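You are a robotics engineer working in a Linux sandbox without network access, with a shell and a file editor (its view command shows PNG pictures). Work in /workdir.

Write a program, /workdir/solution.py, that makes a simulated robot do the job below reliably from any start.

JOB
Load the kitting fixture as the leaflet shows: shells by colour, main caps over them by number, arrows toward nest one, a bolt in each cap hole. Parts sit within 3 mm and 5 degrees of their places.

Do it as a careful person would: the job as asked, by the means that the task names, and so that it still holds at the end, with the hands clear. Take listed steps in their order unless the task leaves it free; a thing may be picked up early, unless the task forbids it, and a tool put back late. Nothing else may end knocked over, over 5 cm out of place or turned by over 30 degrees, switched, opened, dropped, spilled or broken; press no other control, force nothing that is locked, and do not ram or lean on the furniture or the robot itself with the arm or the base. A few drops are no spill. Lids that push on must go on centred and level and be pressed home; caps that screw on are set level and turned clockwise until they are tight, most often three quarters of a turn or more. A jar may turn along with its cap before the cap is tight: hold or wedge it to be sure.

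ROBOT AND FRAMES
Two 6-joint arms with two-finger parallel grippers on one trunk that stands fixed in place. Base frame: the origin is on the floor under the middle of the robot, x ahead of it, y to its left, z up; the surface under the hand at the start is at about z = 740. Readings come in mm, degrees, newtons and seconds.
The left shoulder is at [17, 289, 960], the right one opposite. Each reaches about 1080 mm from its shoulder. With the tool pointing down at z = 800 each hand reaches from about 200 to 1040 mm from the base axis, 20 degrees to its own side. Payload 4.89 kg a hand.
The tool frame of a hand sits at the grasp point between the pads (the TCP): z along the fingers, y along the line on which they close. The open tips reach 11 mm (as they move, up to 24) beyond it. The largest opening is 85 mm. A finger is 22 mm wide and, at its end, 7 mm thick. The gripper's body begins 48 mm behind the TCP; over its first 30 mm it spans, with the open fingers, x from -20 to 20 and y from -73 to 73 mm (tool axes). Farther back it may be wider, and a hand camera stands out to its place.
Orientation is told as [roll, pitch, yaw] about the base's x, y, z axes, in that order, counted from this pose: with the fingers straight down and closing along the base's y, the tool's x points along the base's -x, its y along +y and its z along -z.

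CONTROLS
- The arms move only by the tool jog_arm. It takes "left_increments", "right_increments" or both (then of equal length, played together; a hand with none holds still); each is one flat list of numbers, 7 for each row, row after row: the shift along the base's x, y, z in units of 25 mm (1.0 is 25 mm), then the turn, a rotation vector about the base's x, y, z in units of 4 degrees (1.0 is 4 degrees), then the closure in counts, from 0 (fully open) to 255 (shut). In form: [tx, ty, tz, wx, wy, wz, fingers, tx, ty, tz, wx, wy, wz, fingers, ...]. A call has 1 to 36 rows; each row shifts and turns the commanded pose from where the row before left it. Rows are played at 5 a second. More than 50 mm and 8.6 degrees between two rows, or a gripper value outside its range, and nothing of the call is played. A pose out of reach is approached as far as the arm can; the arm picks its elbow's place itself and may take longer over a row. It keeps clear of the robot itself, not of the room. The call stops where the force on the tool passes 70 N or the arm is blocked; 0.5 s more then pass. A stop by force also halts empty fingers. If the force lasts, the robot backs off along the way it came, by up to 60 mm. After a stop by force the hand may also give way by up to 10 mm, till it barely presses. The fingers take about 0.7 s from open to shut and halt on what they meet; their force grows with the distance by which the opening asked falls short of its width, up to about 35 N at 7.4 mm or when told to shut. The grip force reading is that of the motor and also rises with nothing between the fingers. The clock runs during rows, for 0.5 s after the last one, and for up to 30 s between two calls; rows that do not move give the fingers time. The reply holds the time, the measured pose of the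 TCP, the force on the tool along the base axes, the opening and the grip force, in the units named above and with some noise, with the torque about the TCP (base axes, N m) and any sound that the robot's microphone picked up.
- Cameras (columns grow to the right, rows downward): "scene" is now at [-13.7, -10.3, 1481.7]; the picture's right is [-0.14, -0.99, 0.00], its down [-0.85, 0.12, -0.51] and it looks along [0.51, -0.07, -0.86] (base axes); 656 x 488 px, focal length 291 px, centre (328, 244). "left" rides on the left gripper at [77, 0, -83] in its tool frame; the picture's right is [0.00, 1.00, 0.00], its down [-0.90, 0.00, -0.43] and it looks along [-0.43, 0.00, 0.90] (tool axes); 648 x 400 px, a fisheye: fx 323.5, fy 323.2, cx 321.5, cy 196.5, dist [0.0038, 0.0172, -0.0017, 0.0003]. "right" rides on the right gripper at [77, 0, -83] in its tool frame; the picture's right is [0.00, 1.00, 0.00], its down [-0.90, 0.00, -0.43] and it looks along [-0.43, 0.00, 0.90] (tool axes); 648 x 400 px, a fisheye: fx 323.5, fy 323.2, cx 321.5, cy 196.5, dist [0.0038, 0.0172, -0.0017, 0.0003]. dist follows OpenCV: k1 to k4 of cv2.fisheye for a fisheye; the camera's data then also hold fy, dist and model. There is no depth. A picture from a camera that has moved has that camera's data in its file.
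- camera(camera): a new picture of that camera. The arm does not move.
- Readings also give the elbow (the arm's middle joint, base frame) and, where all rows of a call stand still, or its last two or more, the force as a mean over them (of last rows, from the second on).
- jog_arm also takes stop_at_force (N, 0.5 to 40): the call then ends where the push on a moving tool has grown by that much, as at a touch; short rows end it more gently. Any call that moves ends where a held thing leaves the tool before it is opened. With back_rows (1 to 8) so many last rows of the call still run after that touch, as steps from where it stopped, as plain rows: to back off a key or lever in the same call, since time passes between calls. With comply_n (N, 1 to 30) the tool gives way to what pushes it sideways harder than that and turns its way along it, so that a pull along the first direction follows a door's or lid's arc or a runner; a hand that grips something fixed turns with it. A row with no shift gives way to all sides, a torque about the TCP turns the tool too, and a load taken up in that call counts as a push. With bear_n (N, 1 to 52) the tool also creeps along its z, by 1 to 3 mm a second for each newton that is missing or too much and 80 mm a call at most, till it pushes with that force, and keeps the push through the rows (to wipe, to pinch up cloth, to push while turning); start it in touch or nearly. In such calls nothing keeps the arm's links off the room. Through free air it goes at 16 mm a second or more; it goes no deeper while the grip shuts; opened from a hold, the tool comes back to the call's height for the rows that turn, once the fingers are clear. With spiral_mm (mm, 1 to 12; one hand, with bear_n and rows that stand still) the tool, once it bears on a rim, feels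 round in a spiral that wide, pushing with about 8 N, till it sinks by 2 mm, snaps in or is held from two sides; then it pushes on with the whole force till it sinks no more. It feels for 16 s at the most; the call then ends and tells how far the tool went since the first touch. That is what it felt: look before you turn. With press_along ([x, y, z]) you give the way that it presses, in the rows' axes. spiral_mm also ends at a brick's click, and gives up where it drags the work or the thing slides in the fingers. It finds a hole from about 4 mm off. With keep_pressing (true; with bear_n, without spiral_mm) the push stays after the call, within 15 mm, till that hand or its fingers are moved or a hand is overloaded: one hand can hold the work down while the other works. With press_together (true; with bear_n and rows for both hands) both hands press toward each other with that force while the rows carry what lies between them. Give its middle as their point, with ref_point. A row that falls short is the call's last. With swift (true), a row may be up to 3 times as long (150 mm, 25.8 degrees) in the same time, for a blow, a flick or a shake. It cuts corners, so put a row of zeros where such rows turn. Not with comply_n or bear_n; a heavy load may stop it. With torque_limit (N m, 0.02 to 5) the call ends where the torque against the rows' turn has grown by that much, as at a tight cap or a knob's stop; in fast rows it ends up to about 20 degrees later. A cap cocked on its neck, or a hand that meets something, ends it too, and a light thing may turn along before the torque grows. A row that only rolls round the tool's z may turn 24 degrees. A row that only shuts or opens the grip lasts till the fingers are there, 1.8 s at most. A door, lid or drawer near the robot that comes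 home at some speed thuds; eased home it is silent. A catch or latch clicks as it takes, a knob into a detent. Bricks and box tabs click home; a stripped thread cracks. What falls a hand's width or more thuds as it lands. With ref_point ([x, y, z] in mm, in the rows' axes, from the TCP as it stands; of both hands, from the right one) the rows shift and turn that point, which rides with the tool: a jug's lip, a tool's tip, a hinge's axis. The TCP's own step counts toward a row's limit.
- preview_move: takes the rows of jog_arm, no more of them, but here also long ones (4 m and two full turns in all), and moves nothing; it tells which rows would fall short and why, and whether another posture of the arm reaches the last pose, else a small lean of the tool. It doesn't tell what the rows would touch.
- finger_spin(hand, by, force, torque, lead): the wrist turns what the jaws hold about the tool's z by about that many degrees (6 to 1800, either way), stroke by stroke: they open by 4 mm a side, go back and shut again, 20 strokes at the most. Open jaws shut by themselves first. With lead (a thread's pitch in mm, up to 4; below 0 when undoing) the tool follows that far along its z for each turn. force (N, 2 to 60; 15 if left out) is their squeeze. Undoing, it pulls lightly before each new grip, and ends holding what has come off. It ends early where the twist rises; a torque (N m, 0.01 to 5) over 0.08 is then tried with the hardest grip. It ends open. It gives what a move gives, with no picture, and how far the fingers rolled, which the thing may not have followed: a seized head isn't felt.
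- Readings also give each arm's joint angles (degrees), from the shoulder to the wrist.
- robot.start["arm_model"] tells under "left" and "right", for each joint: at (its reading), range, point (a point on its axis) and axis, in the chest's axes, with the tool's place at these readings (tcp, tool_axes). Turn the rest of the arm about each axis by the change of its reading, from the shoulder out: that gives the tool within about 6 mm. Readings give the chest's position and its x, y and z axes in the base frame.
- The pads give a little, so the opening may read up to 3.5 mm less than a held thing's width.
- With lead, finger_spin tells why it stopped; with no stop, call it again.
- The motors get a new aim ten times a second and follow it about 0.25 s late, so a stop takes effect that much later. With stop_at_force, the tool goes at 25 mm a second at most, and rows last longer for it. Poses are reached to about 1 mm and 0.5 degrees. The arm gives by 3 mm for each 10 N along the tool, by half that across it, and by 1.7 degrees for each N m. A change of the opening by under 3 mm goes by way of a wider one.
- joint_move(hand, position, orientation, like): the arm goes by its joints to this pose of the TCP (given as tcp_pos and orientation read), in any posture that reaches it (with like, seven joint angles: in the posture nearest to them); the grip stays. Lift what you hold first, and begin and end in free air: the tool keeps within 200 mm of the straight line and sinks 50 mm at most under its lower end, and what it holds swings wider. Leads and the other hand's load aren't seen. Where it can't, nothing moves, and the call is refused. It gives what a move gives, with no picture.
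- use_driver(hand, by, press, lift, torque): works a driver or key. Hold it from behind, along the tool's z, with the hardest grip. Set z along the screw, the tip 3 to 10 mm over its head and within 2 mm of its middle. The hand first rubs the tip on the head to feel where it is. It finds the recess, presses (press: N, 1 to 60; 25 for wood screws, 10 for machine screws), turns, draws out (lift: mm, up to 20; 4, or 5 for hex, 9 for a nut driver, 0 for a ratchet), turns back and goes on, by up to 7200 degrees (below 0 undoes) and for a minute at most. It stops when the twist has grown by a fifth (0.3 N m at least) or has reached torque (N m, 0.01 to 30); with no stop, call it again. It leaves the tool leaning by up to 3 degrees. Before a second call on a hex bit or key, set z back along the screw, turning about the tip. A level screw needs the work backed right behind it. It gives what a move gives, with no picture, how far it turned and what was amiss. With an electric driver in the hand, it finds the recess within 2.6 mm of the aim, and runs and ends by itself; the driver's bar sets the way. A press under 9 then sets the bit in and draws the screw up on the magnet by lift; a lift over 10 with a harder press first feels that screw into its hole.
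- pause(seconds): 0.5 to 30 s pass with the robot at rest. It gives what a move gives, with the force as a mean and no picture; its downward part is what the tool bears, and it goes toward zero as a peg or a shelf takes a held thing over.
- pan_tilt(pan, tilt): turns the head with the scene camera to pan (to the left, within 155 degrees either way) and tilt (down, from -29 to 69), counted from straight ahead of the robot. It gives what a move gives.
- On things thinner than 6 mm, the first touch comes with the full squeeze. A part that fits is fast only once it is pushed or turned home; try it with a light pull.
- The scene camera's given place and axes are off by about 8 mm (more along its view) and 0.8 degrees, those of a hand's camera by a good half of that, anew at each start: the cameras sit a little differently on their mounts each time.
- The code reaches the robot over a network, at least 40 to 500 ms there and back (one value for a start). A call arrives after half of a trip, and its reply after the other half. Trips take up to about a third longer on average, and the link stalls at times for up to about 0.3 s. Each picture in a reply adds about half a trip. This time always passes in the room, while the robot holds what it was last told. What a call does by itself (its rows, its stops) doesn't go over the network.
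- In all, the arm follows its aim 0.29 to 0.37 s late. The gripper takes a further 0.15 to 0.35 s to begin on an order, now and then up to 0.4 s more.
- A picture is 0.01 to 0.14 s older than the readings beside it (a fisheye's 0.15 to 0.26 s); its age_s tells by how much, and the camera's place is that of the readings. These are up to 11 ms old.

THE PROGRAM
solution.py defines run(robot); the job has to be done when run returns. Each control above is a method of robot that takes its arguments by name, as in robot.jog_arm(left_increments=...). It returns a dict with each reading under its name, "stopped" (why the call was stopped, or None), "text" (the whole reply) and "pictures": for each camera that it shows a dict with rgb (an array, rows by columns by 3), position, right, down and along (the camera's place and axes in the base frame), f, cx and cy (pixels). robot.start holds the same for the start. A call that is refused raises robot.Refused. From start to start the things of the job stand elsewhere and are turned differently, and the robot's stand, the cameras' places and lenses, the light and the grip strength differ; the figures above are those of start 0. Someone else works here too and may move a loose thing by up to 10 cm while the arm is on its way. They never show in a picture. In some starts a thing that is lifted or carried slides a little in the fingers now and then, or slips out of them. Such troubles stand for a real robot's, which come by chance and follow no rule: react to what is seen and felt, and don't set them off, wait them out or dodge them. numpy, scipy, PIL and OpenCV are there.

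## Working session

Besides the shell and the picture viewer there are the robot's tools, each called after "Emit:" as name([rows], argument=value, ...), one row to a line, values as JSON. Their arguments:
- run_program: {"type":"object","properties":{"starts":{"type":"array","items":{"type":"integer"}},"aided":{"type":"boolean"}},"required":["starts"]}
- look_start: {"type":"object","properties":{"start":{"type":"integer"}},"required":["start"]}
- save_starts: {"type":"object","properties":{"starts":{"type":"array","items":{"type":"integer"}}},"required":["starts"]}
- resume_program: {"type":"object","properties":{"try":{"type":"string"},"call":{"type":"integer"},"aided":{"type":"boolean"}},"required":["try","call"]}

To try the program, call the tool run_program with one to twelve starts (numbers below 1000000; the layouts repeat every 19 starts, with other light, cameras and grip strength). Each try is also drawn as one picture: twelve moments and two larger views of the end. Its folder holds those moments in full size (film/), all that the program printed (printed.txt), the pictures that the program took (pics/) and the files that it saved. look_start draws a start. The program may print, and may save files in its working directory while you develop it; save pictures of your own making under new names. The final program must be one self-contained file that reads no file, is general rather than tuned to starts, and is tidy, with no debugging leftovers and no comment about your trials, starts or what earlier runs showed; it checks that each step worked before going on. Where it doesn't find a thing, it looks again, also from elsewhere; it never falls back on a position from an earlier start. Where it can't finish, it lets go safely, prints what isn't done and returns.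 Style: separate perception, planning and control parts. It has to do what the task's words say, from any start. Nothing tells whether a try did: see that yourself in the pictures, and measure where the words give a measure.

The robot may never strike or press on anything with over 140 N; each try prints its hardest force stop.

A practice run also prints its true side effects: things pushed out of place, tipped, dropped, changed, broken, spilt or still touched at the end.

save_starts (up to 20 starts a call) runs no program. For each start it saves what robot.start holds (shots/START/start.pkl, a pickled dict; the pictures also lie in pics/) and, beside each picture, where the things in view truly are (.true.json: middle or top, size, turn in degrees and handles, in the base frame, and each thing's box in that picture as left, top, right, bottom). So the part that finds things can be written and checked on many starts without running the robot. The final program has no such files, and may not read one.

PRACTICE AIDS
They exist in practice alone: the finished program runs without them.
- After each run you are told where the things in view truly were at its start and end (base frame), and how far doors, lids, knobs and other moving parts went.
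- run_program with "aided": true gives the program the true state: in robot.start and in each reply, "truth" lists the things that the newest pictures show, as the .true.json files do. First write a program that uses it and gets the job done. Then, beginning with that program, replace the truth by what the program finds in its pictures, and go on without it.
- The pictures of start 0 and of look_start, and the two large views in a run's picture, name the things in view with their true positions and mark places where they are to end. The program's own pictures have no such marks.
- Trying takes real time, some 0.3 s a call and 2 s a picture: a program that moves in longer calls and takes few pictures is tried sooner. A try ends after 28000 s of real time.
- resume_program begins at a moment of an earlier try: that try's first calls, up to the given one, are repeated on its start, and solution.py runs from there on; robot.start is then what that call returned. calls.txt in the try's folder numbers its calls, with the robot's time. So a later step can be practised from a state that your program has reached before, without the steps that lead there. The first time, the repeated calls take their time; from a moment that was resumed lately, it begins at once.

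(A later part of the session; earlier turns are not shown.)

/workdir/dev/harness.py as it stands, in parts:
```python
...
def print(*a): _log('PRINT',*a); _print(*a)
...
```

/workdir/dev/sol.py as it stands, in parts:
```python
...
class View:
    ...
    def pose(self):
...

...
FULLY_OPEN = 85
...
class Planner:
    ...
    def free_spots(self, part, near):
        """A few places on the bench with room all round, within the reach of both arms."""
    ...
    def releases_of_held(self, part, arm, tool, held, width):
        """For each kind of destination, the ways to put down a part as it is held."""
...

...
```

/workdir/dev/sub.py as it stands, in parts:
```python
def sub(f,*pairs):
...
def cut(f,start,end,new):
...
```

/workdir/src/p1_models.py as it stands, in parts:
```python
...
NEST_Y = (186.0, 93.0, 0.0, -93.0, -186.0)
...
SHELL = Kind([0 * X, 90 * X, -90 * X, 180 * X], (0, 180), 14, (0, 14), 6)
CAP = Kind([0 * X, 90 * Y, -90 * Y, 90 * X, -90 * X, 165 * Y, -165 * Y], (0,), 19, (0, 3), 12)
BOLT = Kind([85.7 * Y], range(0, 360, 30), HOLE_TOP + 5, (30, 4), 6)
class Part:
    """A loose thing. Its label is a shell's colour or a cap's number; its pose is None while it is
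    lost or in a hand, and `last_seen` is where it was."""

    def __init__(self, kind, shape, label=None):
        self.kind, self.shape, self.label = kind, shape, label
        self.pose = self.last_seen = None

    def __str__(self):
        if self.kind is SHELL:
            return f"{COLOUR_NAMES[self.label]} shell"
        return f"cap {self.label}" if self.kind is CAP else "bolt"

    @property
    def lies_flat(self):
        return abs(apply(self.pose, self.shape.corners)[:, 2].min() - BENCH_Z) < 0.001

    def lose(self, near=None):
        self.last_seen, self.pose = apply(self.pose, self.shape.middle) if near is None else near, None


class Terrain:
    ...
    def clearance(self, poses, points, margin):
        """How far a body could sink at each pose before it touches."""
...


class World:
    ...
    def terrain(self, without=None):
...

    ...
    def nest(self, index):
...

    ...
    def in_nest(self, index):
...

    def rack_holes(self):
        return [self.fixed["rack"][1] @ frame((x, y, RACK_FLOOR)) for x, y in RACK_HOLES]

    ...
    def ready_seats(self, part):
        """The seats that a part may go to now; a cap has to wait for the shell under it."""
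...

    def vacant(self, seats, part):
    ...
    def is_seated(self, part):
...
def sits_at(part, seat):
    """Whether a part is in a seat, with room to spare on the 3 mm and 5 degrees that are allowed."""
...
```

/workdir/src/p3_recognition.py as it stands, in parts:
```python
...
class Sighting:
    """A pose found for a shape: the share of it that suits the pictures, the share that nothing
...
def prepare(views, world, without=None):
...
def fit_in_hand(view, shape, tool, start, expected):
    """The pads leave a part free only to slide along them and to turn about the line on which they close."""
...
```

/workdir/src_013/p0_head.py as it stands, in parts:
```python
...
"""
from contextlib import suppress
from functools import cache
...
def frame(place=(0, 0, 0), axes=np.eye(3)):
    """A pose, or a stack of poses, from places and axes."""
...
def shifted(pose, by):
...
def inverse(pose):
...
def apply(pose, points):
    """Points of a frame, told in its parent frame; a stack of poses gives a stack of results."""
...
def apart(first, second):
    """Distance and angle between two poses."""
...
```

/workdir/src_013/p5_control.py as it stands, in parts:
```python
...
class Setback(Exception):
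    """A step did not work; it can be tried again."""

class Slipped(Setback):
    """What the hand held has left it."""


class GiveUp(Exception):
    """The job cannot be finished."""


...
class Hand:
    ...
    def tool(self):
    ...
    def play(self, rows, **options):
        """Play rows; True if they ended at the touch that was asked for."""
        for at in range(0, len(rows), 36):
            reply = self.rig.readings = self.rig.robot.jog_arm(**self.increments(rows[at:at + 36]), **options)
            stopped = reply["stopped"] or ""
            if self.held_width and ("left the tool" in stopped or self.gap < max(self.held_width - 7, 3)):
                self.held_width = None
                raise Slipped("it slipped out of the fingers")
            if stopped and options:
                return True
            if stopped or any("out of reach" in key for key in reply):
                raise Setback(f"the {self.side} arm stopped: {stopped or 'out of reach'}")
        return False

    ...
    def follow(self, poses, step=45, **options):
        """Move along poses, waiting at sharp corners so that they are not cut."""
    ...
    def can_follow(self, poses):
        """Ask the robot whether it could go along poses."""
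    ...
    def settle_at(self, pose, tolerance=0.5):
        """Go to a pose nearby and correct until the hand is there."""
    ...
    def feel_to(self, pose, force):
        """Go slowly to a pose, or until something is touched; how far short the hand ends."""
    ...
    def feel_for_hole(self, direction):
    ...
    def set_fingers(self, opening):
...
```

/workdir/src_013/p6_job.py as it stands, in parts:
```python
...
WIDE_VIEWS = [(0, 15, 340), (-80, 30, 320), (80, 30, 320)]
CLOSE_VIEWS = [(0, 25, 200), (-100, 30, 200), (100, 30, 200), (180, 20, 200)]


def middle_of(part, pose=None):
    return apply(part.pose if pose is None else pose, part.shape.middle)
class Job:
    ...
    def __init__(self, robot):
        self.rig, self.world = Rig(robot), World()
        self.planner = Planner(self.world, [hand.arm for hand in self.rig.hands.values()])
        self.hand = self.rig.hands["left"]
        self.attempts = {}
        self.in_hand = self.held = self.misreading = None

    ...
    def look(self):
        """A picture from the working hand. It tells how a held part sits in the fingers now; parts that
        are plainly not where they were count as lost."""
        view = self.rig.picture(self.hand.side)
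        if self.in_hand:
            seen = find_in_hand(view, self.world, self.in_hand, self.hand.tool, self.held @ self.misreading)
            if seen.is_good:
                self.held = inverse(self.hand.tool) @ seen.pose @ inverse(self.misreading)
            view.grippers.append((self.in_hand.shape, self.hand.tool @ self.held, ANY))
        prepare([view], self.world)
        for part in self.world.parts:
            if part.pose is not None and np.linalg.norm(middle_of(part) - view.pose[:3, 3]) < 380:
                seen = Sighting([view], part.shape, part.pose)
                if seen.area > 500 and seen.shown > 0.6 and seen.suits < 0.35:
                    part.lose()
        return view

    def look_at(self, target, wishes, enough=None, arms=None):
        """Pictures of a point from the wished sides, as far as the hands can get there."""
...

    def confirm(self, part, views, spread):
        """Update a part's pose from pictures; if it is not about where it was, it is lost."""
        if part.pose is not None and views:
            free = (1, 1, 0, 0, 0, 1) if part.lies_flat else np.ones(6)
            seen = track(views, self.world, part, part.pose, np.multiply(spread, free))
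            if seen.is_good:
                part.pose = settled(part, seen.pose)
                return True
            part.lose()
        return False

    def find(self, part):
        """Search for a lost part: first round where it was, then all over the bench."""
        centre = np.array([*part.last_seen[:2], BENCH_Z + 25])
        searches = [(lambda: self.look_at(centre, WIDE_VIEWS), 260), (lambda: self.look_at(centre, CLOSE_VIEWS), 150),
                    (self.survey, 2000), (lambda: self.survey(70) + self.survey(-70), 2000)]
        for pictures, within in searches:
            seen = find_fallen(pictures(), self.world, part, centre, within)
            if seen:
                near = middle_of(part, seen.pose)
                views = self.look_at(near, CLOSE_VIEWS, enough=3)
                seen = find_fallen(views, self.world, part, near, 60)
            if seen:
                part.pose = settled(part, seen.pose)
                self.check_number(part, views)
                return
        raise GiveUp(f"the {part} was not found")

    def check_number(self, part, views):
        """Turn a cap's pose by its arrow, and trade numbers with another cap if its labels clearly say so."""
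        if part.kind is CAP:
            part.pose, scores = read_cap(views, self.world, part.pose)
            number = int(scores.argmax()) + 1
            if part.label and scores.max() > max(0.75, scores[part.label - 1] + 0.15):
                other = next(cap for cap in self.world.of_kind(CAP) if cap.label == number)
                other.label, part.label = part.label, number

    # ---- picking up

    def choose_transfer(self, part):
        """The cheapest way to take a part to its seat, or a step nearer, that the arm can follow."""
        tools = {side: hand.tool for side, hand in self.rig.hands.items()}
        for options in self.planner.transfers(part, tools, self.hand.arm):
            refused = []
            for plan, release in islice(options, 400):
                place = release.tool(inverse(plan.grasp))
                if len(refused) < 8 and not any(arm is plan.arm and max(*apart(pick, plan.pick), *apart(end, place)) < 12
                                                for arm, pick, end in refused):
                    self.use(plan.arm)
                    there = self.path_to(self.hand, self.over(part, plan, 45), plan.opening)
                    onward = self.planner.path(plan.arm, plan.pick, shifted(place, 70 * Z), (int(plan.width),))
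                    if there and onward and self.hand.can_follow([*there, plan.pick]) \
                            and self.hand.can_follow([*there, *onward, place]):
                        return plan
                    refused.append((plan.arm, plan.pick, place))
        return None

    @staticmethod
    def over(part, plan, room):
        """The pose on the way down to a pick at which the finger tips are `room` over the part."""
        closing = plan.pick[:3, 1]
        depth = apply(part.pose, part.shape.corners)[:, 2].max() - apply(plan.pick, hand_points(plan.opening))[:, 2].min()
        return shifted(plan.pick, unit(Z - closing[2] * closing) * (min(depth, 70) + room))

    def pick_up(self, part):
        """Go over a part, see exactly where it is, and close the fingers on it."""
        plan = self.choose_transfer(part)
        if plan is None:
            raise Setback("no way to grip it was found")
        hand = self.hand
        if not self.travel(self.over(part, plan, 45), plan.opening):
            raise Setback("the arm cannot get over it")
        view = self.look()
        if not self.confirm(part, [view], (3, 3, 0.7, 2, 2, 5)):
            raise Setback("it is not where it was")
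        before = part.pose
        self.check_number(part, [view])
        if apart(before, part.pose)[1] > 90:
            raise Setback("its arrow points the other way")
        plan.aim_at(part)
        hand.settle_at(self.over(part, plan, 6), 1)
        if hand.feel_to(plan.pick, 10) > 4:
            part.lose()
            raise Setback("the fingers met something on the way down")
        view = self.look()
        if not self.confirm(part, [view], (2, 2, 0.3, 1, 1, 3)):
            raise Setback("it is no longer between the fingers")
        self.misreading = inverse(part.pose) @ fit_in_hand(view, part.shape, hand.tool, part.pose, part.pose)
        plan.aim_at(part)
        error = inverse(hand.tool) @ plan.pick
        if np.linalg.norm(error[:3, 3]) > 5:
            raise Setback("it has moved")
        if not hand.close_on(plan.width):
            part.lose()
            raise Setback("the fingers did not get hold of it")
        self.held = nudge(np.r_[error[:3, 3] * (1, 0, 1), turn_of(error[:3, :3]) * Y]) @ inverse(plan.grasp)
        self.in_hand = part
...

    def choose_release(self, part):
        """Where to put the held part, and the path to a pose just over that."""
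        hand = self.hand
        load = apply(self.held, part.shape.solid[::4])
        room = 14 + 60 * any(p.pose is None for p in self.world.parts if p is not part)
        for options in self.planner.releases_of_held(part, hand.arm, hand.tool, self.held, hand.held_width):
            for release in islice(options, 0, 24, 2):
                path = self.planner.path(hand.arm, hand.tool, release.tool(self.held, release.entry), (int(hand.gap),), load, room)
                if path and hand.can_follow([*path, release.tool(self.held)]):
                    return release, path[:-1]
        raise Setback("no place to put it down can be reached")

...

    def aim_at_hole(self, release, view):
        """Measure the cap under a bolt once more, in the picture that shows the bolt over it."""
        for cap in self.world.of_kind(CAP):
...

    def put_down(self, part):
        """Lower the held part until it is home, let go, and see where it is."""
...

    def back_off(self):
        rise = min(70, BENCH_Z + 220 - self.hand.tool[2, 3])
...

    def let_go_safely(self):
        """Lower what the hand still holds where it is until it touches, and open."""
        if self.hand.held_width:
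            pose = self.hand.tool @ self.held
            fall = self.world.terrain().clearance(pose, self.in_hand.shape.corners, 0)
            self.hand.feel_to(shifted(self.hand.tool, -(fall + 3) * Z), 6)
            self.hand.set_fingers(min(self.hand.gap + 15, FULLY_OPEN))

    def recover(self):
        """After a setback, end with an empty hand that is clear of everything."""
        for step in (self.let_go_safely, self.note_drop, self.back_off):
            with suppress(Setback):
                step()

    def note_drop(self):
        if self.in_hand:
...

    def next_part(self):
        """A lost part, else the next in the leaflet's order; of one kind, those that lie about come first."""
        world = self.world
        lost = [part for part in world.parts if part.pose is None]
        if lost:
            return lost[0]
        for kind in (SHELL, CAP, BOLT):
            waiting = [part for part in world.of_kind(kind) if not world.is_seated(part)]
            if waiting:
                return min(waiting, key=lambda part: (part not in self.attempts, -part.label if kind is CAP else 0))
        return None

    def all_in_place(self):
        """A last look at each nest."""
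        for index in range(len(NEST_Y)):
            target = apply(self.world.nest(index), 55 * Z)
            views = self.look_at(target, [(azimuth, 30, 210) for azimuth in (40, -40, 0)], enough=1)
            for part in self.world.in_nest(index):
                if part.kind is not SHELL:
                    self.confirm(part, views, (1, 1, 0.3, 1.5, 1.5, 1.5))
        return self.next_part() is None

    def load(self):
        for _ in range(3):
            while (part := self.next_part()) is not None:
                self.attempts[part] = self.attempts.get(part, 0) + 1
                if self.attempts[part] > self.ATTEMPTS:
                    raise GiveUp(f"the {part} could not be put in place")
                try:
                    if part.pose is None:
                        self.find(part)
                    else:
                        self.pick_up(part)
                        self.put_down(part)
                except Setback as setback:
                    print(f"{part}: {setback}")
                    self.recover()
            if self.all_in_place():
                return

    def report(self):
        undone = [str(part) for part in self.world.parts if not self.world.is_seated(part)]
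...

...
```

```bash
cd /workdir && python - <<'E'
import sys; sys.path.insert(0,'dev')
from sub import *
f='src/p6_job.py'
sub(f,("        self.attempts = {}\n","        self.attempts, self.failed_picks = Counter(), []\n"),
("(180, 20, 200)]\n","(180, 20, 200)]\n# Where to try next, beside the measured place, when a part does not go in.\nPROBES = [(0, 0, 0), (0, 0, 0), (1.5, 0, 0), (-1.5, 0, 0), (0, 1.5, 0), (0, -1.5, 0)]\n"),
("            if seen.is_good:\n                self.held =","            if seen.is_likely:\n                self.held ="),
('''        for part in self.world.parts:
            if part.pose is not None and np.linalg.norm(middle_of(part) - view.pose[:3, 3]) < 380:
''','''        for part in [] if self.lost_parts() else self.world.parts:
            if part.pose is not None and np.linalg.norm(middle_of(part) - view.pose[:3, 3]) < 380:
'''),
('''    def confirm(self, part, views, spread):''','''    def lost_parts(self):
        return [part for part in self.world.parts if part.pose is None and part is not self.in_hand]

    def confirm(self, part, views, spread):'''),
('''                self.check_number(part, views)
                return
        raise GiveUp(f"the {part} was not found")
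''','''                self.check_number(part, views)
                self.check_neighbours(part, views)
                return
        self.attempts[part] += 4
        raise Setback("it was not found")

    def check_neighbours(self, part, views):
        """A part that has fallen may have knocked those round it."""
        for other in self.world.parts:
            if other is not part and other.pose is not None and np.linalg.norm(middle_of(other) - middle_of(part)) < 130:
                prepare(views, self.world, other)
                seen = Sighting(views, other.shape, other.pose)
                if seen.area > 1000 and seen.shown > 0.4:
                    self.confirm(other, views, (1, 1, 0.3, 1.5, 1.5, 1.5))
'''),
('''            refused = []
            for plan, release in islice(options, 400):
''','''            refused = []
            for plan, release in islice((option for option in options if not self.has_failed(option[0].pick)), 400):
'''),
('''    @staticmethod
    def over(''','''    def has_failed(self, pick):
        return any(distance < 12 and angle < 20 for distance, angle in (apart(pick, old) for old in self.failed_picks))

    @staticmethod
    def over('''),
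('''        if plan is None:
            raise''','''        if plan is None:
            part.lose()
            self.attempts[part] += 2
            raise'''),
('''            part.lose()
            raise Setback("the fingers met''','''            part.lose()
            self.failed_picks.append(plan.pick)
            raise Setback("the fingers met'''),
('''        self.misreading = inverse(part.pose) @ fit_in_hand(view, part.shape, hand.tool, part.pose, part.pose)
''','''        self.misreading = frame()
        if part.kind is not BOLT:
            self.misreading = inverse(part.pose) @ fit_in_hand(view, part.shape, hand.tool, part.pose, part.pose)
'''))
cut(f,'    def choose_release(self, part):','    def aim_at_hole','''    def carrying_path(self, part, end):
        """The way for the held part; it is low, unless a lost part may lie in it."""
        hand, load = self.hand, apply(self.held, part.shape.solid[::4])
        return self.planner.path(hand.arm, hand.tool, end, (int(hand.gap),), load, 74 if self.lost_parts() else 14)

    def choose_release(self, part):
        """Where to put the held part, and the path to a pose just over that."""
        hand = self.hand
        for options in self.planner.releases_of_held(part, hand.arm, hand.tool, self.held, hand.held_width):
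            for release in islice(options, 0, 24, 2):
                path = self.carrying_path(part, release.tool(self.held, release.entry))
                if path and hand.can_follow([*path, release.tool(self.held)]):
                    return release, path[:-1]
        raise Setback("no place to put it down can be reached")

    def carry(self, part):
        """Carry the part to just over its place, checking the hold before the last stretch and at the end."""
        hand = self.hand
        release, path = self.choose_release(part)
        far = [i for i, pose in enumerate(path) if np.linalg.norm(pose[:2, 3] - path[-1][:2, 3]) > 150]
        hand.follow(path[:max(far, default=0) + 1], 25)
        self.look()
        for _ in range(3):
            release, path = self.choose_release(part)
            hand.follow(path, 25)
            view = self.look()
            wanted = release.tool(self.held)
            if np.linalg.norm(wanted[:2, 3] - hand.tool[:2, 3]) < 8 and apart(wanted, hand.tool)[1] < 8:
                break
        if part.kind is BOLT:
            self.aim_at_hole(release, view)
        return release

''')
cut(f,'    def put_down(self, part):','    def back_off','''    def insert(self, part, release, aside):
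        """Lower the held part into its place; True if it is deep enough to be let go."""
        hand, home = self.hand, shifted(release.tool(self.held, -1), aside)
        hand.settle_at(shifted(release.tool(self.held, release.entry), aside))
        short = hand.feel_to(home, part.kind.push)
        if part.kind is BOLT:
            return short + release.fall < max(release.entry / 2, release.fall + 3.5)
        if short > 3.5 and release.entry > 10:
            hand.feel_for_hole(-Z)
            short = hand.feel_to(home, part.kind.push)
        return short < 3.5

    def put_down(self, part):
        """Bring the held part home, let go, and see where it is."""
        for aside in PROBES:
            release = self.carry(part)
            if self.insert(part, release, aside):
                break
        else:
            self.attempts[part] += 2
            raise Blocked("it does not go into its place")
        self.hand.set_fingers(release.opening)
        self.in_hand, part.pose = None, release.seat
        self.back_off()
        if not (self.confirm(part, [self.look()], (2, 2, 0.3, 3, 3, 3)) and sits_at(part, release.seat)):
            part.lose(middle_of(part, release.seat))

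''')
cut(f,'    def let_go_safely(self):','    def recover','''    def let_go_safely(self):
        """Take what the hand still holds to a free spot, lower it until it touches, and open."""
        hand, part = self.hand, self.in_hand
        if hand.held_width:
            here = middle_of(part, hand.tool @ self.held)
            for spot in self.planner.free_spots(part, here):
                path = self.carrying_path(part, shifted(hand.tool, (*spot - here[:2], 0)))
                if path and hand.can_follow(path):
                    hand.follow(path, 25)
                    break
            fall = self.world.terrain().clearance(hand.tool @ self.held, part.shape.corners, 0)
            hand.feel_to(shifted(hand.tool, -(fall + 3) * Z), 6)
            hand.set_fingers(min(hand.gap + 15, FULLY_OPEN))

''')
cut(f,'    def next_part(self):','    def report','''    def next_part(self):
        """A lost part, else the topmost that lies askew on the fixture, else the next in the leaflet's order."""
        world = self.world
        waiting = [part for part in world.parts if not world.is_seated(part) and self.attempts[part] < self.ATTEMPTS]
        for part in waiting:
            if part.pose is None:
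                return part
        askew = [part for part in waiting if world.is_over_fixture(middle_of(part))]
        if askew:
            return max(askew, key=lambda part: middle_of(part)[2])
        due = [part for part in waiting if world.vacant(world.ready_seats(part), part)]
        return min(due, default=None, key=lambda part: (
            (SHELL, CAP, BOLT).index(part.kind), not self.attempts[part], -part.label if part.kind is CAP else 0))

    def inspect(self):
        """Look at each nest, and measure anew what can be seen in it."""
        for index in range(len(NEST_Y)):
            target = apply(self.world.nest(index), 55 * Z)
            views = self.look_at(target, [(azimuth, 30, 210) for azimuth in (40, -40, 0)], enough=1)
            parts = self.world.in_nest(index)
            capped = any(part.kind is CAP for part in parts)
            for part in parts:
                if not (capped and part.kind is SHELL):
                    self.confirm(part, views, (1, 1, 0.3, 1.5, 1.5, 1.5))

    def work_on(self, part):
        self.attempts[part] += 1
        try:
            if part.pose is None:
                self.find(part)
            else:
                self.pick_up(part)
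                self.put_down(part)
        except Setback as setback:
            print(f"{part}: {setback}")
            self.recover()
            if isinstance(setback, Blocked):
                self.inspect()

    def load(self):
        """Work until a last look at the nests leaves nothing to do."""
        while self.next_part():
            while part := self.next_part():
                self.work_on(part)
            self.inspect()

''')
sub('src/p5_control.py',('class GiveUp(','''class Blocked(Setback):
    """A part does not go into its place."""


class GiveUp('''),('''class Slipped(Setback):
    """What the hand held has left it."""


''',''),("raise Slipped(","raise Setback("))
sub('src/p0_head.py',("from contextlib","from collections import Counter\nfrom contextlib"))
sub('src/p1_models.py',('''    def rack_holes(self):''','''    def is_over_fixture(self, point):
        return np.all(np.abs(apply(inverse(self.fixture), point)[:2]) < (100, 250))

    def rack_holes(self):'''))
sub('src/p3_recognition.py',('''    @property
    def is_good(self):
        return self.area > 100 and self.suits > 0.6 and self.adds > 0''','''    @property
    def is_likely(self):
        return self.area > 100 and self.suits > 0.6

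    @property
    def is_good(self):
        return self.is_likely and self.adds > 0'''))
E
python dev/build.py dev/harness.py; python -c "
import sys; sys.path.insert(0,'/workdir'); import solution"
```

```text
(no output)
```

Emit:
run_program(starts=[1,2,4,6,7,8], aided=true)

```text
start 1: the program ran to its end; ended at 1056 s after 554 calls; force stops 0; side effects: none; picture: runs/014_start1/film.png
truly, at the start (base frame, mm): blue bearing shell middle [396.0, 189.0, 753.0], turned 66.0 degrees; main cap middle [344.0, 273.0, 769.0], turned -65.0 degrees; flange bolt middle [365.0, -317.0, 794.0], turned -90.0 degrees; flange bolt middle [420.0, -317.0, 794.0], turned -73.0 degrees; red bearing shell middle [351.0, -203.0, 753.0], turned 47.0 degrees; main cap middle [546.0, 385.0, 769.0], turned -7.0 degrees; flange bolt middle [475.0, -317.0, 794.0], turned -56.0 degrees; flange bolt middle [530.0, -317.0, 794.0], turned -39.0 degrees; green bearing shell middle [363.0, 85.0, 753.0], turned -52.0 degrees; main cap middle [714.0, 323.0, 769.0], turned -6.0 degrees; flange bolt middle [585.0, -317.0, 794.0], turned -22.0 degrees; flange bolt middle [365.0, -373.0, 794.0], turned -5.0 degrees; red bearing shell middle [402.0, 14.0, 753.0], turned 18.0 degrees; main cap middle [363.0, 428.0, 769.0], turned -119.0 degrees; flange bolt middle [420.0, -373.0, 794.0], turned 12.0 degrees; flange bolt middle [475.0, -373.0, 794.0], turned 29.0 degrees
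truly, at the end (base frame, mm): blue bearing shell middle [535.0, 186.0, 787.0], turned 90.0 degrees; main cap middle [535.0, 187.0, 803.0], turned -90.0 degrees; flange bolt middle [577.0, 186.0, 820.0], turned -30.0 degrees; flange bolt middle [577.0, 92.0, 820.0], turned -43.0 degrees; red bearing shell middle [535.0, -93.0, 787.0], turned 90.0 degrees; main cap middle [534.0, 93.0, 803.0], turned -90.0 degrees; flange bolt middle [577.0, -1.0, 820.0], turned -26.0 degrees; flange bolt middle [578.0, -93.0, 820.0], turned -39.0 degrees; green bearing shell middle [535.0, 0.0, 787.0], turned -90.0 degrees; main cap middle [535.0, 0.0, 803.0], turned -90.0 degrees; flange bolt middle [576.0, -186.0, 820.0], turned 8.0 degrees; flange bolt middle [491.0, 186.0, 820.0], turned 54.0 degrees; main cap middle [536.0, -93.0, 803.0], turned -90.0 degrees; flange bolt middle [490.0, 93.0, 820.0], turned 72.0 degrees; flange bolt middle [492.0, 0.0, 820.0], turned 90.0 degrees; yellow bearing shell middle [535.0, -186.0, 787.0], turned 90.0 degrees
cap 5: it slipped out of the fingers
The fixture is loaded.
clock 1055.5 calls 554 pics 139 cpu 135

start 2: the program ran to its end; ended at 857 s after 519 calls; force stops 0; side effects: none; picture: runs/014_start2/film.png
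truly, at the start (base frame, mm): blue bearing shell middle [265.0, 9.0, 753.0], turned -80.0 degrees; main cap middle [359.0, 249.0, 769.0], turned 164.0 degrees; flange bolt middle [315.0, -367.0, 794.0], turned -90.0 degrees; flange bolt middle [370.0, -367.0, 794.0], turned -73.0 degrees; red bearing shell middle [265.0, -186.0, 753.0], turned -26.0 degrees; main cap middle [525.0, 260.0, 769.0], turned 18.0 degrees; flange bolt middle [425.0, -367.0, 794.0], turned -56.0 degrees; flange bolt middle [480.0, -367.0, 794.0], turned -39.0 degrees; green bearing shell middle [360.0, 77.0, 753.0], turned -176.0 degrees; main cap middle [637.0, 291.0, 769.0], turned 54.0 degrees; flange bolt middle [535.0, -367.0, 794.0], turned -22.0 degrees; flange bolt middle [315.0, -423.0, 794.0], turned -5.0 degrees; red bearing shell middle [354.0, -34.0, 753.0], turned -140.0 degrees; main cap middle [266.0, 257.0, 769.0], turned -8.0 degrees; flange bolt middle [370.0, -423.0, 794.0], turned 12.0 degrees; flange bolt middle [425.0, -423.0, 794.0], turned 29.0 degrees
truly, at the end (base frame, mm): main cap middle [485.0, 136.0, 803.0], turned -90.0 degrees; flange bolt middle [528.0, 135.0, 820.0], turned -30.0 degrees; flange bolt middle [527.0, 44.0, 820.0], turned -13.0 degrees; red bearing shell middle [485.0, -143.0, 787.0], turned -90.0 degrees; main cap middle [484.0, 43.0, 803.0], turned -89.0 degrees; flange bolt middle [527.0, -49.0, 820.0], turned -27.0 degrees; flange bolt middle [528.0, -143.0, 820.0], turned -9.0 degrees; green bearing shell middle [485.0, -50.0, 787.0], turned 90.0 degrees; main cap middle [485.0, -49.0, 803.0], turned -90.0 degrees; flange bolt middle [527.0, -235.0, 820.0], turned 8.0 degrees; flange bolt middle [443.0, 136.0, 820.0], turned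 55.0 degrees; main cap middle [486.0, -143.0, 803.0], turned -90.0 degrees; flange bolt middle [441.0, 43.0, 820.0], turned 72.0 degrees; flange bolt middle [442.0, -49.0, 820.0], turned 89.0 degrees; yellow bearing shell middle [485.0, -236.0, 787.0], turned -90.0 degrees; main cap middle [485.0, -236.0, 803.0], turned -90.0 degrees
The fixture is loaded.
clock 857.0 calls 519 pics 131 cpu 123

start 4: the program ran to its end; ended at 1074 s after 610 calls; force stops 0; side effects: none; picture: runs/014_start4/film.png
truly, at the start (base frame, mm): blue bearing shell middle [448.0, 136.0, 753.0], turned -111.0 degrees; main cap middle [455.0, 263.0, 769.0], turned -16.0 degrees; flange bolt middle [415.0, -367.0, 794.0], turned -90.0 degrees; flange bolt middle [470.0, -367.0, 794.0], turned -73.0 degrees; red bearing shell middle [370.0, -258.0, 753.0], turned -174.0 degrees; main cap middle [560.0, 278.0, 769.0], turned -3.0 degrees; flange bolt middle [525.0, -367.0, 794.0], turned -56.0 degrees; flange bolt middle [580.0, -367.0, 794.0], turned -39.0 degrees; green bearing shell middle [376.0, 139.0, 753.0], turned -169.0 degrees; main cap middle [784.0, 284.0, 769.0], turned 148.0 degrees; flange bolt middle [635.0, -367.0, 794.0], turned -22.0 degrees; flange bolt middle [415.0, -423.0, 794.0], turned -5.0 degrees; red bearing shell middle [450.0, -55.0, 753.0], turned -4.0 degrees; main cap middle [374.0, 300.0, 769.0], turned 160.0 degrees; flange bolt middle [470.0, -423.0, 794.0], turned 12.0 degrees; flange bolt middle [525.0, -423.0, 794.0], turned 29.0 degrees
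truly, at the end (base frame, mm): main cap middle [585.0, 136.0, 803.0], turned -90.0 degrees; flange bolt middle [627.0, 135.0, 820.0], turned -60.0 degrees; flange bolt middle [626.0, 42.0, 820.0], turned -42.0 degrees; red bearing shell middle [585.0, -143.0, 787.0], turned -90.0 degrees; main cap middle [584.0, 43.0, 803.0], turned -90.0 degrees; flange bolt middle [628.0, -51.0, 820.0], turned -26.0 degrees; flange bolt middle [627.0, -144.0, 820.0], turned -9.0 degrees; green bearing shell middle [585.0, -50.0, 787.0], turned 90.0 degrees; main cap middle [584.0, -50.0, 803.0], turned -90.0 degrees; flange bolt middle [626.0, -235.0, 820.0], turned 8.0 degrees; flange bolt middle [541.0, 136.0, 820.0], turned 55.0 degrees; main cap middle [585.0, -143.0, 803.0], turned -90.0 degrees; flange bolt middle [541.0, 44.0, 820.0], turned 42.0 degrees; flange bolt middle [541.0, -49.0, 820.0], turned 59.0 degrees; yellow bearing shell middle [585.0, -236.0, 787.0], turned -90.0 degrees; main cap middle [584.0, -236.0, 803.0], turned -90.0 degrees
The fixture is loaded.
clock 1074.0 calls 610 pics 149 cpu 153

start 6: the program ran to its end; ended at 1013 s after 595 calls; force stops 0; side effects: none; picture: runs/014_start6/film.png
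truly, at the start (base frame, mm): blue bearing shell middle [385.0, -162.0, 753.0], turned 15.0 degrees; main cap middle [400.0, 287.0, 769.0], turned -5.0 degrees; flange bolt middle [365.0, -417.0, 794.0], turned -90.0 degrees; flange bolt middle [420.0, -417.0, 794.0], turned -73.0 degrees; red bearing shell middle [369.0, -287.0, 753.0], turned 135.0 degrees; main cap middle [482.0, 224.0, 769.0], turned 26.0 degrees; flange bolt middle [475.0, -417.0, 794.0], turned -56.0 degrees; flange bolt middle [530.0, -417.0, 794.0], turned -39.0 degrees; green bearing shell middle [352.0, 52.0, 753.0], turned -59.0 degrees; main cap middle [723.0, 293.0, 769.0], turned 42.0 degrees; flange bolt middle [585.0, -417.0, 794.0], turned -22.0 degrees; flange bolt middle [365.0, -473.0, 794.0], turned -5.0 degrees; red bearing shell middle [337.0, -64.0, 753.0], turned -110.0 degrees; main cap middle [343.0, 160.0, 769.0], turned -2.0 degrees; flange bolt middle [420.0, -473.0, 794.0], turned 12.0 degrees; flange bolt middle [475.0, -473.0, 794.0], turned 29.0 degrees
truly, at the end (base frame, mm): main cap middle [534.0, 86.0, 803.0], turned -90.0 degrees; flange bolt middle [576.0, 86.0, 820.0], turned -30.0 degrees; flange bolt middle [577.0, -7.0, 820.0], turned -12.0 degrees; red bearing shell middle [535.0, -193.0, 787.0], turned 90.0 degrees; main cap middle [534.0, -7.0, 803.0], turned -90.0 degrees; flange bolt middle [577.0, -99.0, 820.0], turned -26.0 degrees; flange bolt middle [576.0, -194.0, 820.0], turned -9.0 degrees; green bearing shell middle [535.0, -99.0, 787.0], turned -90.0 degrees; main cap middle [534.0, -100.0, 803.0], turned -90.0 degrees; flange bolt middle [579.0, -286.0, 820.0], turned 8.0 degrees; flange bolt middle [491.0, 85.0, 820.0], turned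 55.0 degrees; red bearing shell middle [535.0, -7.0, 787.0], turned -90.0 degrees; main cap middle [535.0, -193.0, 803.0], turned -91.0 degrees; flange bolt middle [491.0, -7.0, 820.0], turned 72.0 degrees; flange bolt middle [492.0, -100.0, 820.0], turned 89.0 degrees; yellow bearing shell middle [535.0, -286.0, 787.0], turned -90.0 degrees
The fixture is loaded.
clock 1012.5 calls 595 pics 143 cpu 148

start 7: the program ran to its end; ended at 1944 s after 1049 calls; force stops 1, the hardest at 70 N; side effects: kit bolt8 on the floor; picture: runs/014_start7/film.png
truly, at the start (base frame, mm): blue bearing shell middle [359.0, 110.0, 753.0], turned -135.0 degrees; main cap middle [407.0, 297.0, 769.0], turned -1.0 degrees; flange bolt middle [365.0, -267.0, 794.0], turned -90.0 degrees; flange bolt middle [420.0, -267.0, 794.0], turned -73.0 degrees; red bearing shell middle [339.0, -142.0, 753.0], turned 50.0 degrees; main cap middle [568.0, 355.0, 769.0], turned 4.0 degrees; flange bolt middle [475.0, -267.0, 794.0], turned -56.0 degrees; flange bolt middle [530.0, -267.0, 794.0], turned -39.0 degrees; green bearing shell middle [368.0, 178.0, 753.0], turned 65.0 degrees; main cap middle [648.0, 409.0, 769.0], turned 20.0 degrees; flange bolt middle [585.0, -267.0, 794.0], turned -22.0 degrees; flange bolt middle [365.0, -323.0, 794.0], turned -5.0 degrees; red bearing shell middle [385.0, -57.0, 753.0], turned -97.0 degrees; main cap middle [327.0, 356.0, 769.0], turned -26.0 degrees; flange bolt middle [420.0, -323.0, 794.0], turned 12.0 degrees; flange bolt middle [475.0, -323.0, 794.0], turned 29.0 degrees
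truly, at the end (base frame, mm): main cap middle [534.0, 235.0, 803.0], turned -90.0 degrees; flange bolt middle [577.0, 234.0, 820.0], turned -34.0 degrees; flange bolt middle [577.0, 141.0, 820.0], turned -43.0 degrees; red bearing shell middle [535.0, -43.0, 787.0], turned 90.0 degrees; main cap middle [535.0, 142.0, 803.0], turned -90.0 degrees; flange bolt middle [577.0, 51.0, 820.0], turned -33.0 degrees; flange bolt middle [577.0, -44.0, 820.0], turned -11.0 degrees; main cap middle [535.0, 50.0, 803.0], turned -90.0 degrees; flange bolt middle [491.0, 235.0, 820.0], turned 8.0 degrees; flange bolt middle [492.0, 143.0, 820.0], turned 55.0 degrees; main cap middle [535.0, -44.0, 803.0], turned -90.0 degrees; flange bolt middle [492.0, 49.0, 820.0], turned 41.0 degrees; flange bolt middle [8.0, -985.0, 8.0], turned 52.0 degrees; yellow bearing shell middle [535.0, -136.0, 787.0], turned -90.0 degrees; main cap middle [338.0, -498.0, 752.0], turned 24.0 degrees; flange bolt middle [491.0, -44.0, 820.0], turned 76.0 degrees
yellow shell: it slipped out of the fingers
cap 5: it slipped out of the fingers
cap 5: no way to grip it was found
cap 5: it is not where it was
cap 5: it is not where it was
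cap 5: it is not where it was
cap 5: it is not where it was
bolt: it slipped out of the fingers
bolt: the right arm stopped: stopped in row 5 (right hand): the force on the tool passed its limit at 70 N (the readings are from after the stop); the commanded pose is now the measured one
bolt: it slipped out of the fingers
bolt: it was not found
bolt: it was not found
Not in place: cap 5, bolt, bolt
clock 1943.8 calls 1049 pics 268 cpu 309

start 8: the program ran to its end; ended at 1443 s after 786 calls; force stops 0; side effects: none; picture: runs/014_start8/film.png
truly, at the start (base frame, mm): blue bearing shell middle [316.0, 205.0, 753.0], turned 121.0 degrees; main cap middle [416.0, 310.0, 769.0], turned 0.0 degrees; flange bolt middle [365.0, -317.0, 794.0], turned -90.0 degrees; flange bolt middle [420.0, -317.0, 794.0], turned -73.0 degrees; red bearing shell middle [334.0, -81.0, 753.0], turned 45.0 degrees; main cap middle [619.0, 316.0, 769.0], turned -5.0 degrees; flange bolt middle [475.0, -317.0, 794.0], turned -56.0 degrees; flange bolt middle [530.0, -317.0, 794.0], turned -39.0 degrees; green bearing shell middle [357.0, 109.0, 753.0], turned -28.0 degrees; main cap middle [715.0, 412.0, 769.0], turned -150.0 degrees; flange bolt middle [585.0, -317.0, 794.0], turned -22.0 degrees; flange bolt middle [365.0, -373.0, 794.0], turned -5.0 degrees; red bearing shell middle [399.0, 8.0, 753.0], turned 25.0 degrees; main cap middle [339.0, 327.0, 769.0], turned 133.0 degrees; flange bolt middle [420.0, -373.0, 794.0], turned 12.0 degrees; flange bolt middle [475.0, -373.0, 794.0], turned 29.0 degrees
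truly, at the end (base frame, mm): main cap middle [534.0, 185.0, 803.0], turned -90.0 degrees; flange bolt middle [576.0, 185.0, 820.0], turned -102.0 degrees; flange bolt middle [579.0, 91.0, 820.0], turned -42.0 degrees; red bearing shell middle [534.0, -93.0, 787.0], turned 90.0 degrees; main cap middle [535.0, 93.0, 803.0], turned -90.0 degrees; flange bolt middle [579.0, 0.0, 820.0], turned -62.0 degrees; flange bolt middle [576.0, -92.0, 820.0], turned -39.0 degrees; green bearing shell middle [535.0, 1.0, 787.0], turned -90.0 degrees; main cap middle [536.0, 0.0, 803.0], turned -90.0 degrees; flange bolt middle [577.0, -187.0, 820.0], turned 9.0 degrees; flange bolt middle [491.0, -93.0, 820.0], turned 24.0 degrees; red bearing shell middle [535.0, 93.0, 787.0], turned 90.0 degrees; main cap middle [534.0, -93.0, 803.0], turned -90.0 degrees; flange bolt middle [491.0, 92.0, 820.0], turned 42.0 degrees; flange bolt middle [492.0, -1.0, 820.0], turned 59.0 degrees; yellow bearing shell middle [535.0, -186.0, 787.0], turned 90.0 degrees
bolt: it slipped out of the fingers
bolt: no way to grip it was found
bolt: it slipped out of the fingers
The fixture is loaded.
clock 1442.5 calls 786 pics 192 cpu 220
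```

View /workdir/runs/014_start7/film.png

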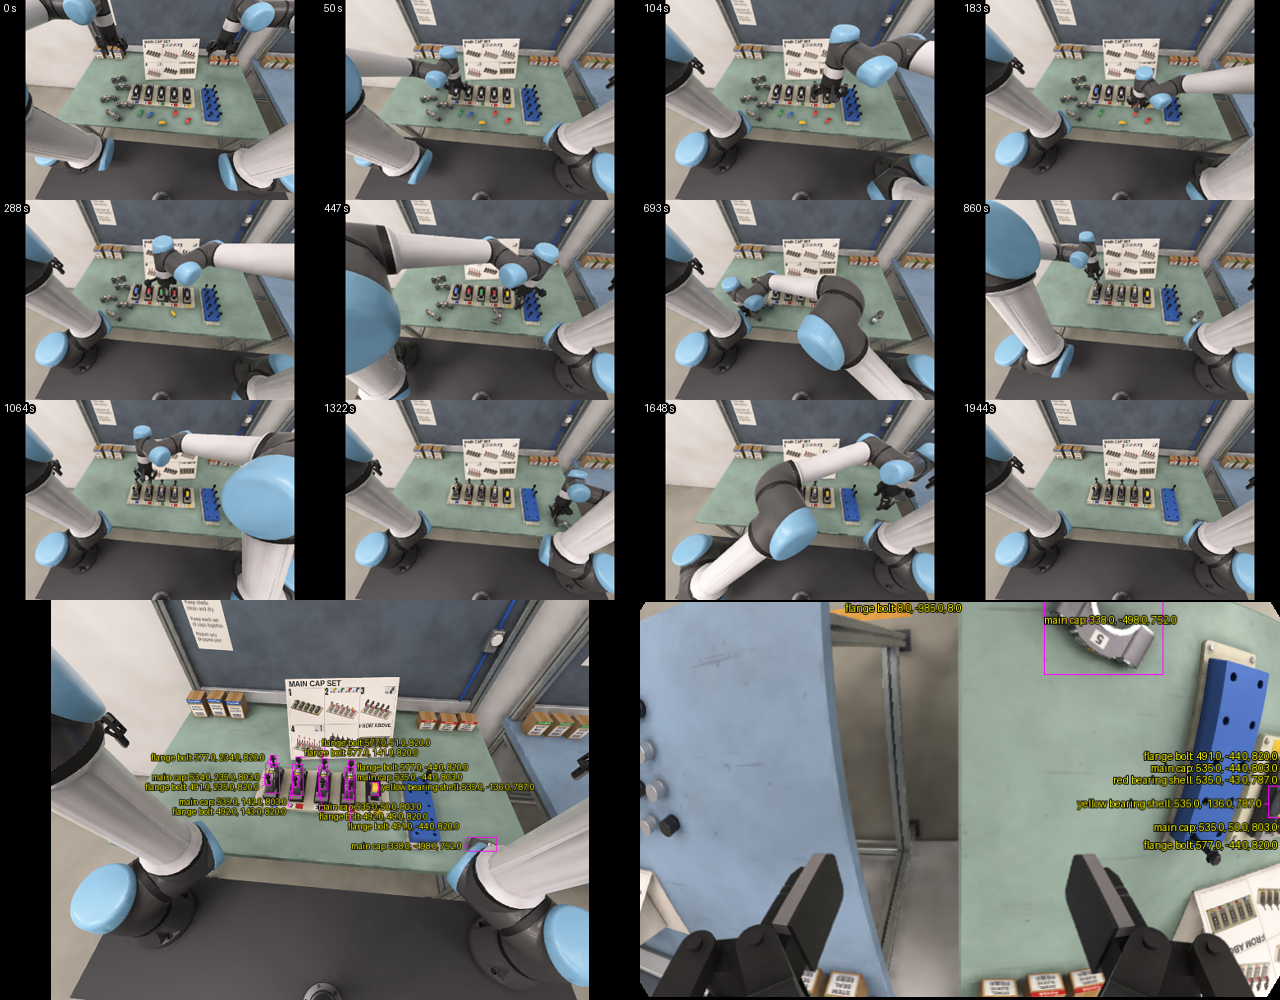

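```bash
cd /workdir; cat > dev/ev.sh <<'E'
#!/bin/bash
# events of a run
grep -h "PRINT\|LOST\|!call\|find_fallen\|Error\|DROP" "$@" | sed 's/jog_arm stopped in row/row/; s/the commanded pose.*None/ /; s/the held thing left the tool/LEFT/' | cut -c1-200
E
chmod +x dev/ev.sh; dev/ev.sh runs/014_start7/log.txt
```

```text
 273.1    !call 180 row 20 (right hand): LEFT;   [] [399.5, -57.8, 804.9] F [-0.5, 0.5, 0.4] gap 0.0
 278.0 PRINT yellow shell: it slipped out of the fingers
 278.0    LOST yellow shell in note_drop [399.5 -57.7 781.6]
 297.6    find_fallen yellow shell [48, 49, 50] [381.2 -40.5 740.5  -0.4  -0.5  37.5] s0.95 a0.64 e0.91 n7556   1.9s
 321.6    find_fallen yellow shell [51, 52, 53] [381.2 -40.2 740.9  -0.1  -0.8  37.3] s0.95 a0.63 e0.84 n21236   1.9s
 371.1    !call 235 row 33 (left hand): LEFT;   [] [393.2, -81.7, 840.9] F [0.6, -0.2, 0.1] gap 0.1
 378.9 PRINT cap 5: it slipped out of the fingers
 378.9    LOST cap 5 in note_drop [394.6 -82.  821.2]
 397.7    find_fallen cap 5 [61, 62, 63] [373.9 -40.5 752.3  89.5  -9.3  -8. ] s0.66 a0.32 e0.66 n15331   2.7s
 422.5    find_fallen cap 5 [64, 65, 66] [374.2 -40.6 753.8  90.7 -10.1  -8.1] s0.72 a0.39 e0.56 n41589   2.1s
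 422.5    LOST cap 5 in pick_up [368.4 -69.  751.8]
 422.5 PRINT cap 5: no way to grip it was found
 447.9    find_fallen cap 5 [67, 68, 69] [374.5 -40.6 754.5  91.4 -11.1  -7.5] s0.69 a0.35 e0.66 n15170   2.1s
 472.4    find_fallen cap 5 [70, 71, 72] [ 374.3  -40.8  754.8  -15.  -123.7  120.2] s0.69 a0.36 e0.54 n42536   2.0s
 518.6    LOST cap 5 in confirm [ 369.3 -437.5  794.7]
 518.6 PRINT cap 5: it is not where it was
 538.4    find_fallen cap 5 [79, 80, 81] [ 344.6 -422.6  797.5  109.9  -29.8  110.5] s0.68 a0.23 e0.55 n14601   2.4s
 562.6    find_fallen cap 5 [82, 83, 84] [ 344.6 -422.9  797.2  110.3  -29.5  110.7] s0.66 a0.22 e0.54 n34701   2.2s
 571.9    LOST cap 5 in confirm [ 369.7 -437.3  794.7]
 571.9 PRINT cap 5: it is not where it was
 591.7    find_fallen cap 5 [86, 87, 88] [ 344.7 -422.7  797.3  109.9  -29.6  110.5] s0.68 a0.24 e0.56 n14621   2.5s
 616.0    find_fallen cap 5 [89, 90, 91] [ 344.5 -423.   797.5  110.4  -29.4  110.6] s0.66 a0.21 e0.54 n34771   1.9s
 624.4    LOST cap 5 in confirm [ 369.6 -437.4  794.7]
 624.4 PRINT cap 5: it is not where it was
 643.9    find_fallen cap 5 [93, 94, 95] [ 344.7 -422.6  797.3  109.8  -30.   110.4] s0.68 a0.24 e0.55 n14478   2.6s
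 668.4    find_fallen cap 5 [96, 97, 98] [ 344.5 -423.   797.2   23.4   87.6  -23.6] s0.66 a0.22 e0.54 n34480   1.6s
 676.4    LOST cap 5 in confirm [ 369.6 -437.4  794.7]
 676.4 PRINT cap 5: it is not where it was
1064.3    LOST bolt in confirm [491.7 143.2 820.5]
1064.3    LOST bolt in put_down [491.7 143.2 820.5]
1081.8    find_fallen bolt [150, 151, 152] [480.4 124.  808.1  75.2  75.2  67. ] s0.96 a0.13 e0.38 n2420   3.1s
1109.5    find_fallen bolt [153, 154, 155] [492.1 142.7 774.   -0.2  -0.2   0.5] s0.79 a0.04 e0.62 n10132  TRUE d=[-0.1 -0.1  0.5] yaw=55.0 tilt=0 1.9s
1156.3    LOST bolt in confirm [491.9  50.3 820.5]
1156.3    LOST bolt in put_down [491.9  50.3 820.5]
1173.7    find_fallen bolt [161, 162, 163] [ 578.4   29.9  797.9 -110.5  -15.9  120.3] s0.97 a0.10 e0.31 n2388   2.8s
1199.3    find_fallen bolt [164, 165, 166] [491.6  49.9 774.4   0.    0.1  -0. ] s0.85 a0.14 e0.65 n9002  TRUE d=[-0.4  0.9  0.9] yaw=41.0 tilt=0 1.8s
1230.3    !call 694 row 11 (right hand): LEFT; the commanded pose thud [] [469.3, -59.4, 993.0] F [-1.1, -0.5, 1.5] gap 0.3
1233.8 PRINT bolt: it slipped out of the fingers
1233.8    LOST bolt in note_drop [468.4 -58.8 944.1]
1250.3    find_fallen bolt [170, 171, 172] [388.7 -74.4 749.9  38.9  70.2  26.5] s0.67 a0.28 e0.84 n2894  TRUE d=[0.3 0.2 0.5] yaw=80.0 tilt=80 4.0s
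1277.1    find_fallen bolt [173, 174, 175] [388.2 -74.3 750.7  22.9  76.1   5.8] s0.79 a0.46 e0.81 n8130  TRUE d=[-0.3  0.3  1.2] yaw=80.0 tilt=80 3.2s
1347.2    !call 769 row 5 (right hand): the force on the tool passed its limit at 70 N (t None [] [374.8, -437.3, 787.2] F [0.0, -0.7, -0.7] gap 9.4
1349.5 PRINT bolt: the right arm stopped: stopped in row 5 (right hand): the force on the tool passed its limit at 70 N (the readings are from after the stop); the commanded pose is now the measured o
1355.4    LOST bolt in note_drop [ 371.4 -439.4  762.4]
1374.4    find_fallen bolt [188, 189, 190] [ 314.3 -415.6  744.8   -1.1   86.7  -28.7] s0.86 a0.51 e0.83 n2732  TRUE d=[-0.4  0.8  0.4] yaw=70.0 tilt=86 4.6s
1401.3    find_fallen bolt [191, 192, 193] [ 314.5 -415.3  745.1   28.1   80.9    3.2] s0.88 a0.55 e0.73 n8109  TRUE d=[-0.2  1.   0.7] yaw=70.0 tilt=86 3.1s
1419.0    !call 805 row 15 (right hand): LEFT; the commanded pose thud, thud, thud [] [407.6, -281.5, 943.4] F [-0.1, -0.1, 0.4] gap 0.0
1422.8 PRINT bolt: it slipped out of the fingers
1422.8    LOST bolt in note_drop [ 381.9 -272.6  894.3]
1441.4    find_fallen bolt [196, 197, 198] None   4.8s
1481.0    find_fallen bolt [199, 200, 201, 202] [ 333.2 -404.8  806.1   90.   100.8   -9. ] s0.75 a0.33 e0.21 n2536   4.7s
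1511.3    find_fallen bolt [203, 204, 205] None   2.6s
1545.9    find_fallen bolt [206, 207, 208, 209, 210, 211] None   6.8s
1615.8    find_fallen bolt [212, 213, 214, 215, 216, 217, 218, 219, 220, 221, 222, 223] None   9.7s
1615.8 PRINT bolt: it was not found
1648.6    find_fallen bolt [224, 225, 226] None   4.8s
1689.4    find_fallen bolt [227, 228, 229, 230] [ 513.6 -350.9  740.6  -96.7  -35.6  110.3] s0.67 a0.24 e0.18 n3265   6.0s
1719.4    find_fallen bolt [231, 232, 233] None   1.9s
1755.4    find_fallen bolt [234, 235, 236, 237, 238, 239] None   7.5s
1826.0    find_fallen bolt [240, 241, 242, 243, 244, 245, 246, 247, 248, 249, 250, 251] None   11.5s
1826.0 PRINT bolt: it was not found
1872.9    LOST bolt in confirm [492.1 -43.3 820.5]
1872.9    LOST bolt in put_down [492.1 -43.3 820.5]
1890.3    find_fallen bolt [257, 258, 259] [ 577.8  -61.2  807.9  134.7   -5.8 -112.5] s0.97 a0.06 e0.31 n2245   3.5s
1916.4    find_fallen bolt [260, 261, 262] [490.6 -42.8 774.2   0.4   0.3   0. ] s0.84 a0.12 e0.74 n9115   2.3s
1943.8 PRINT Not in place: cap 5, bolt, bolt
```

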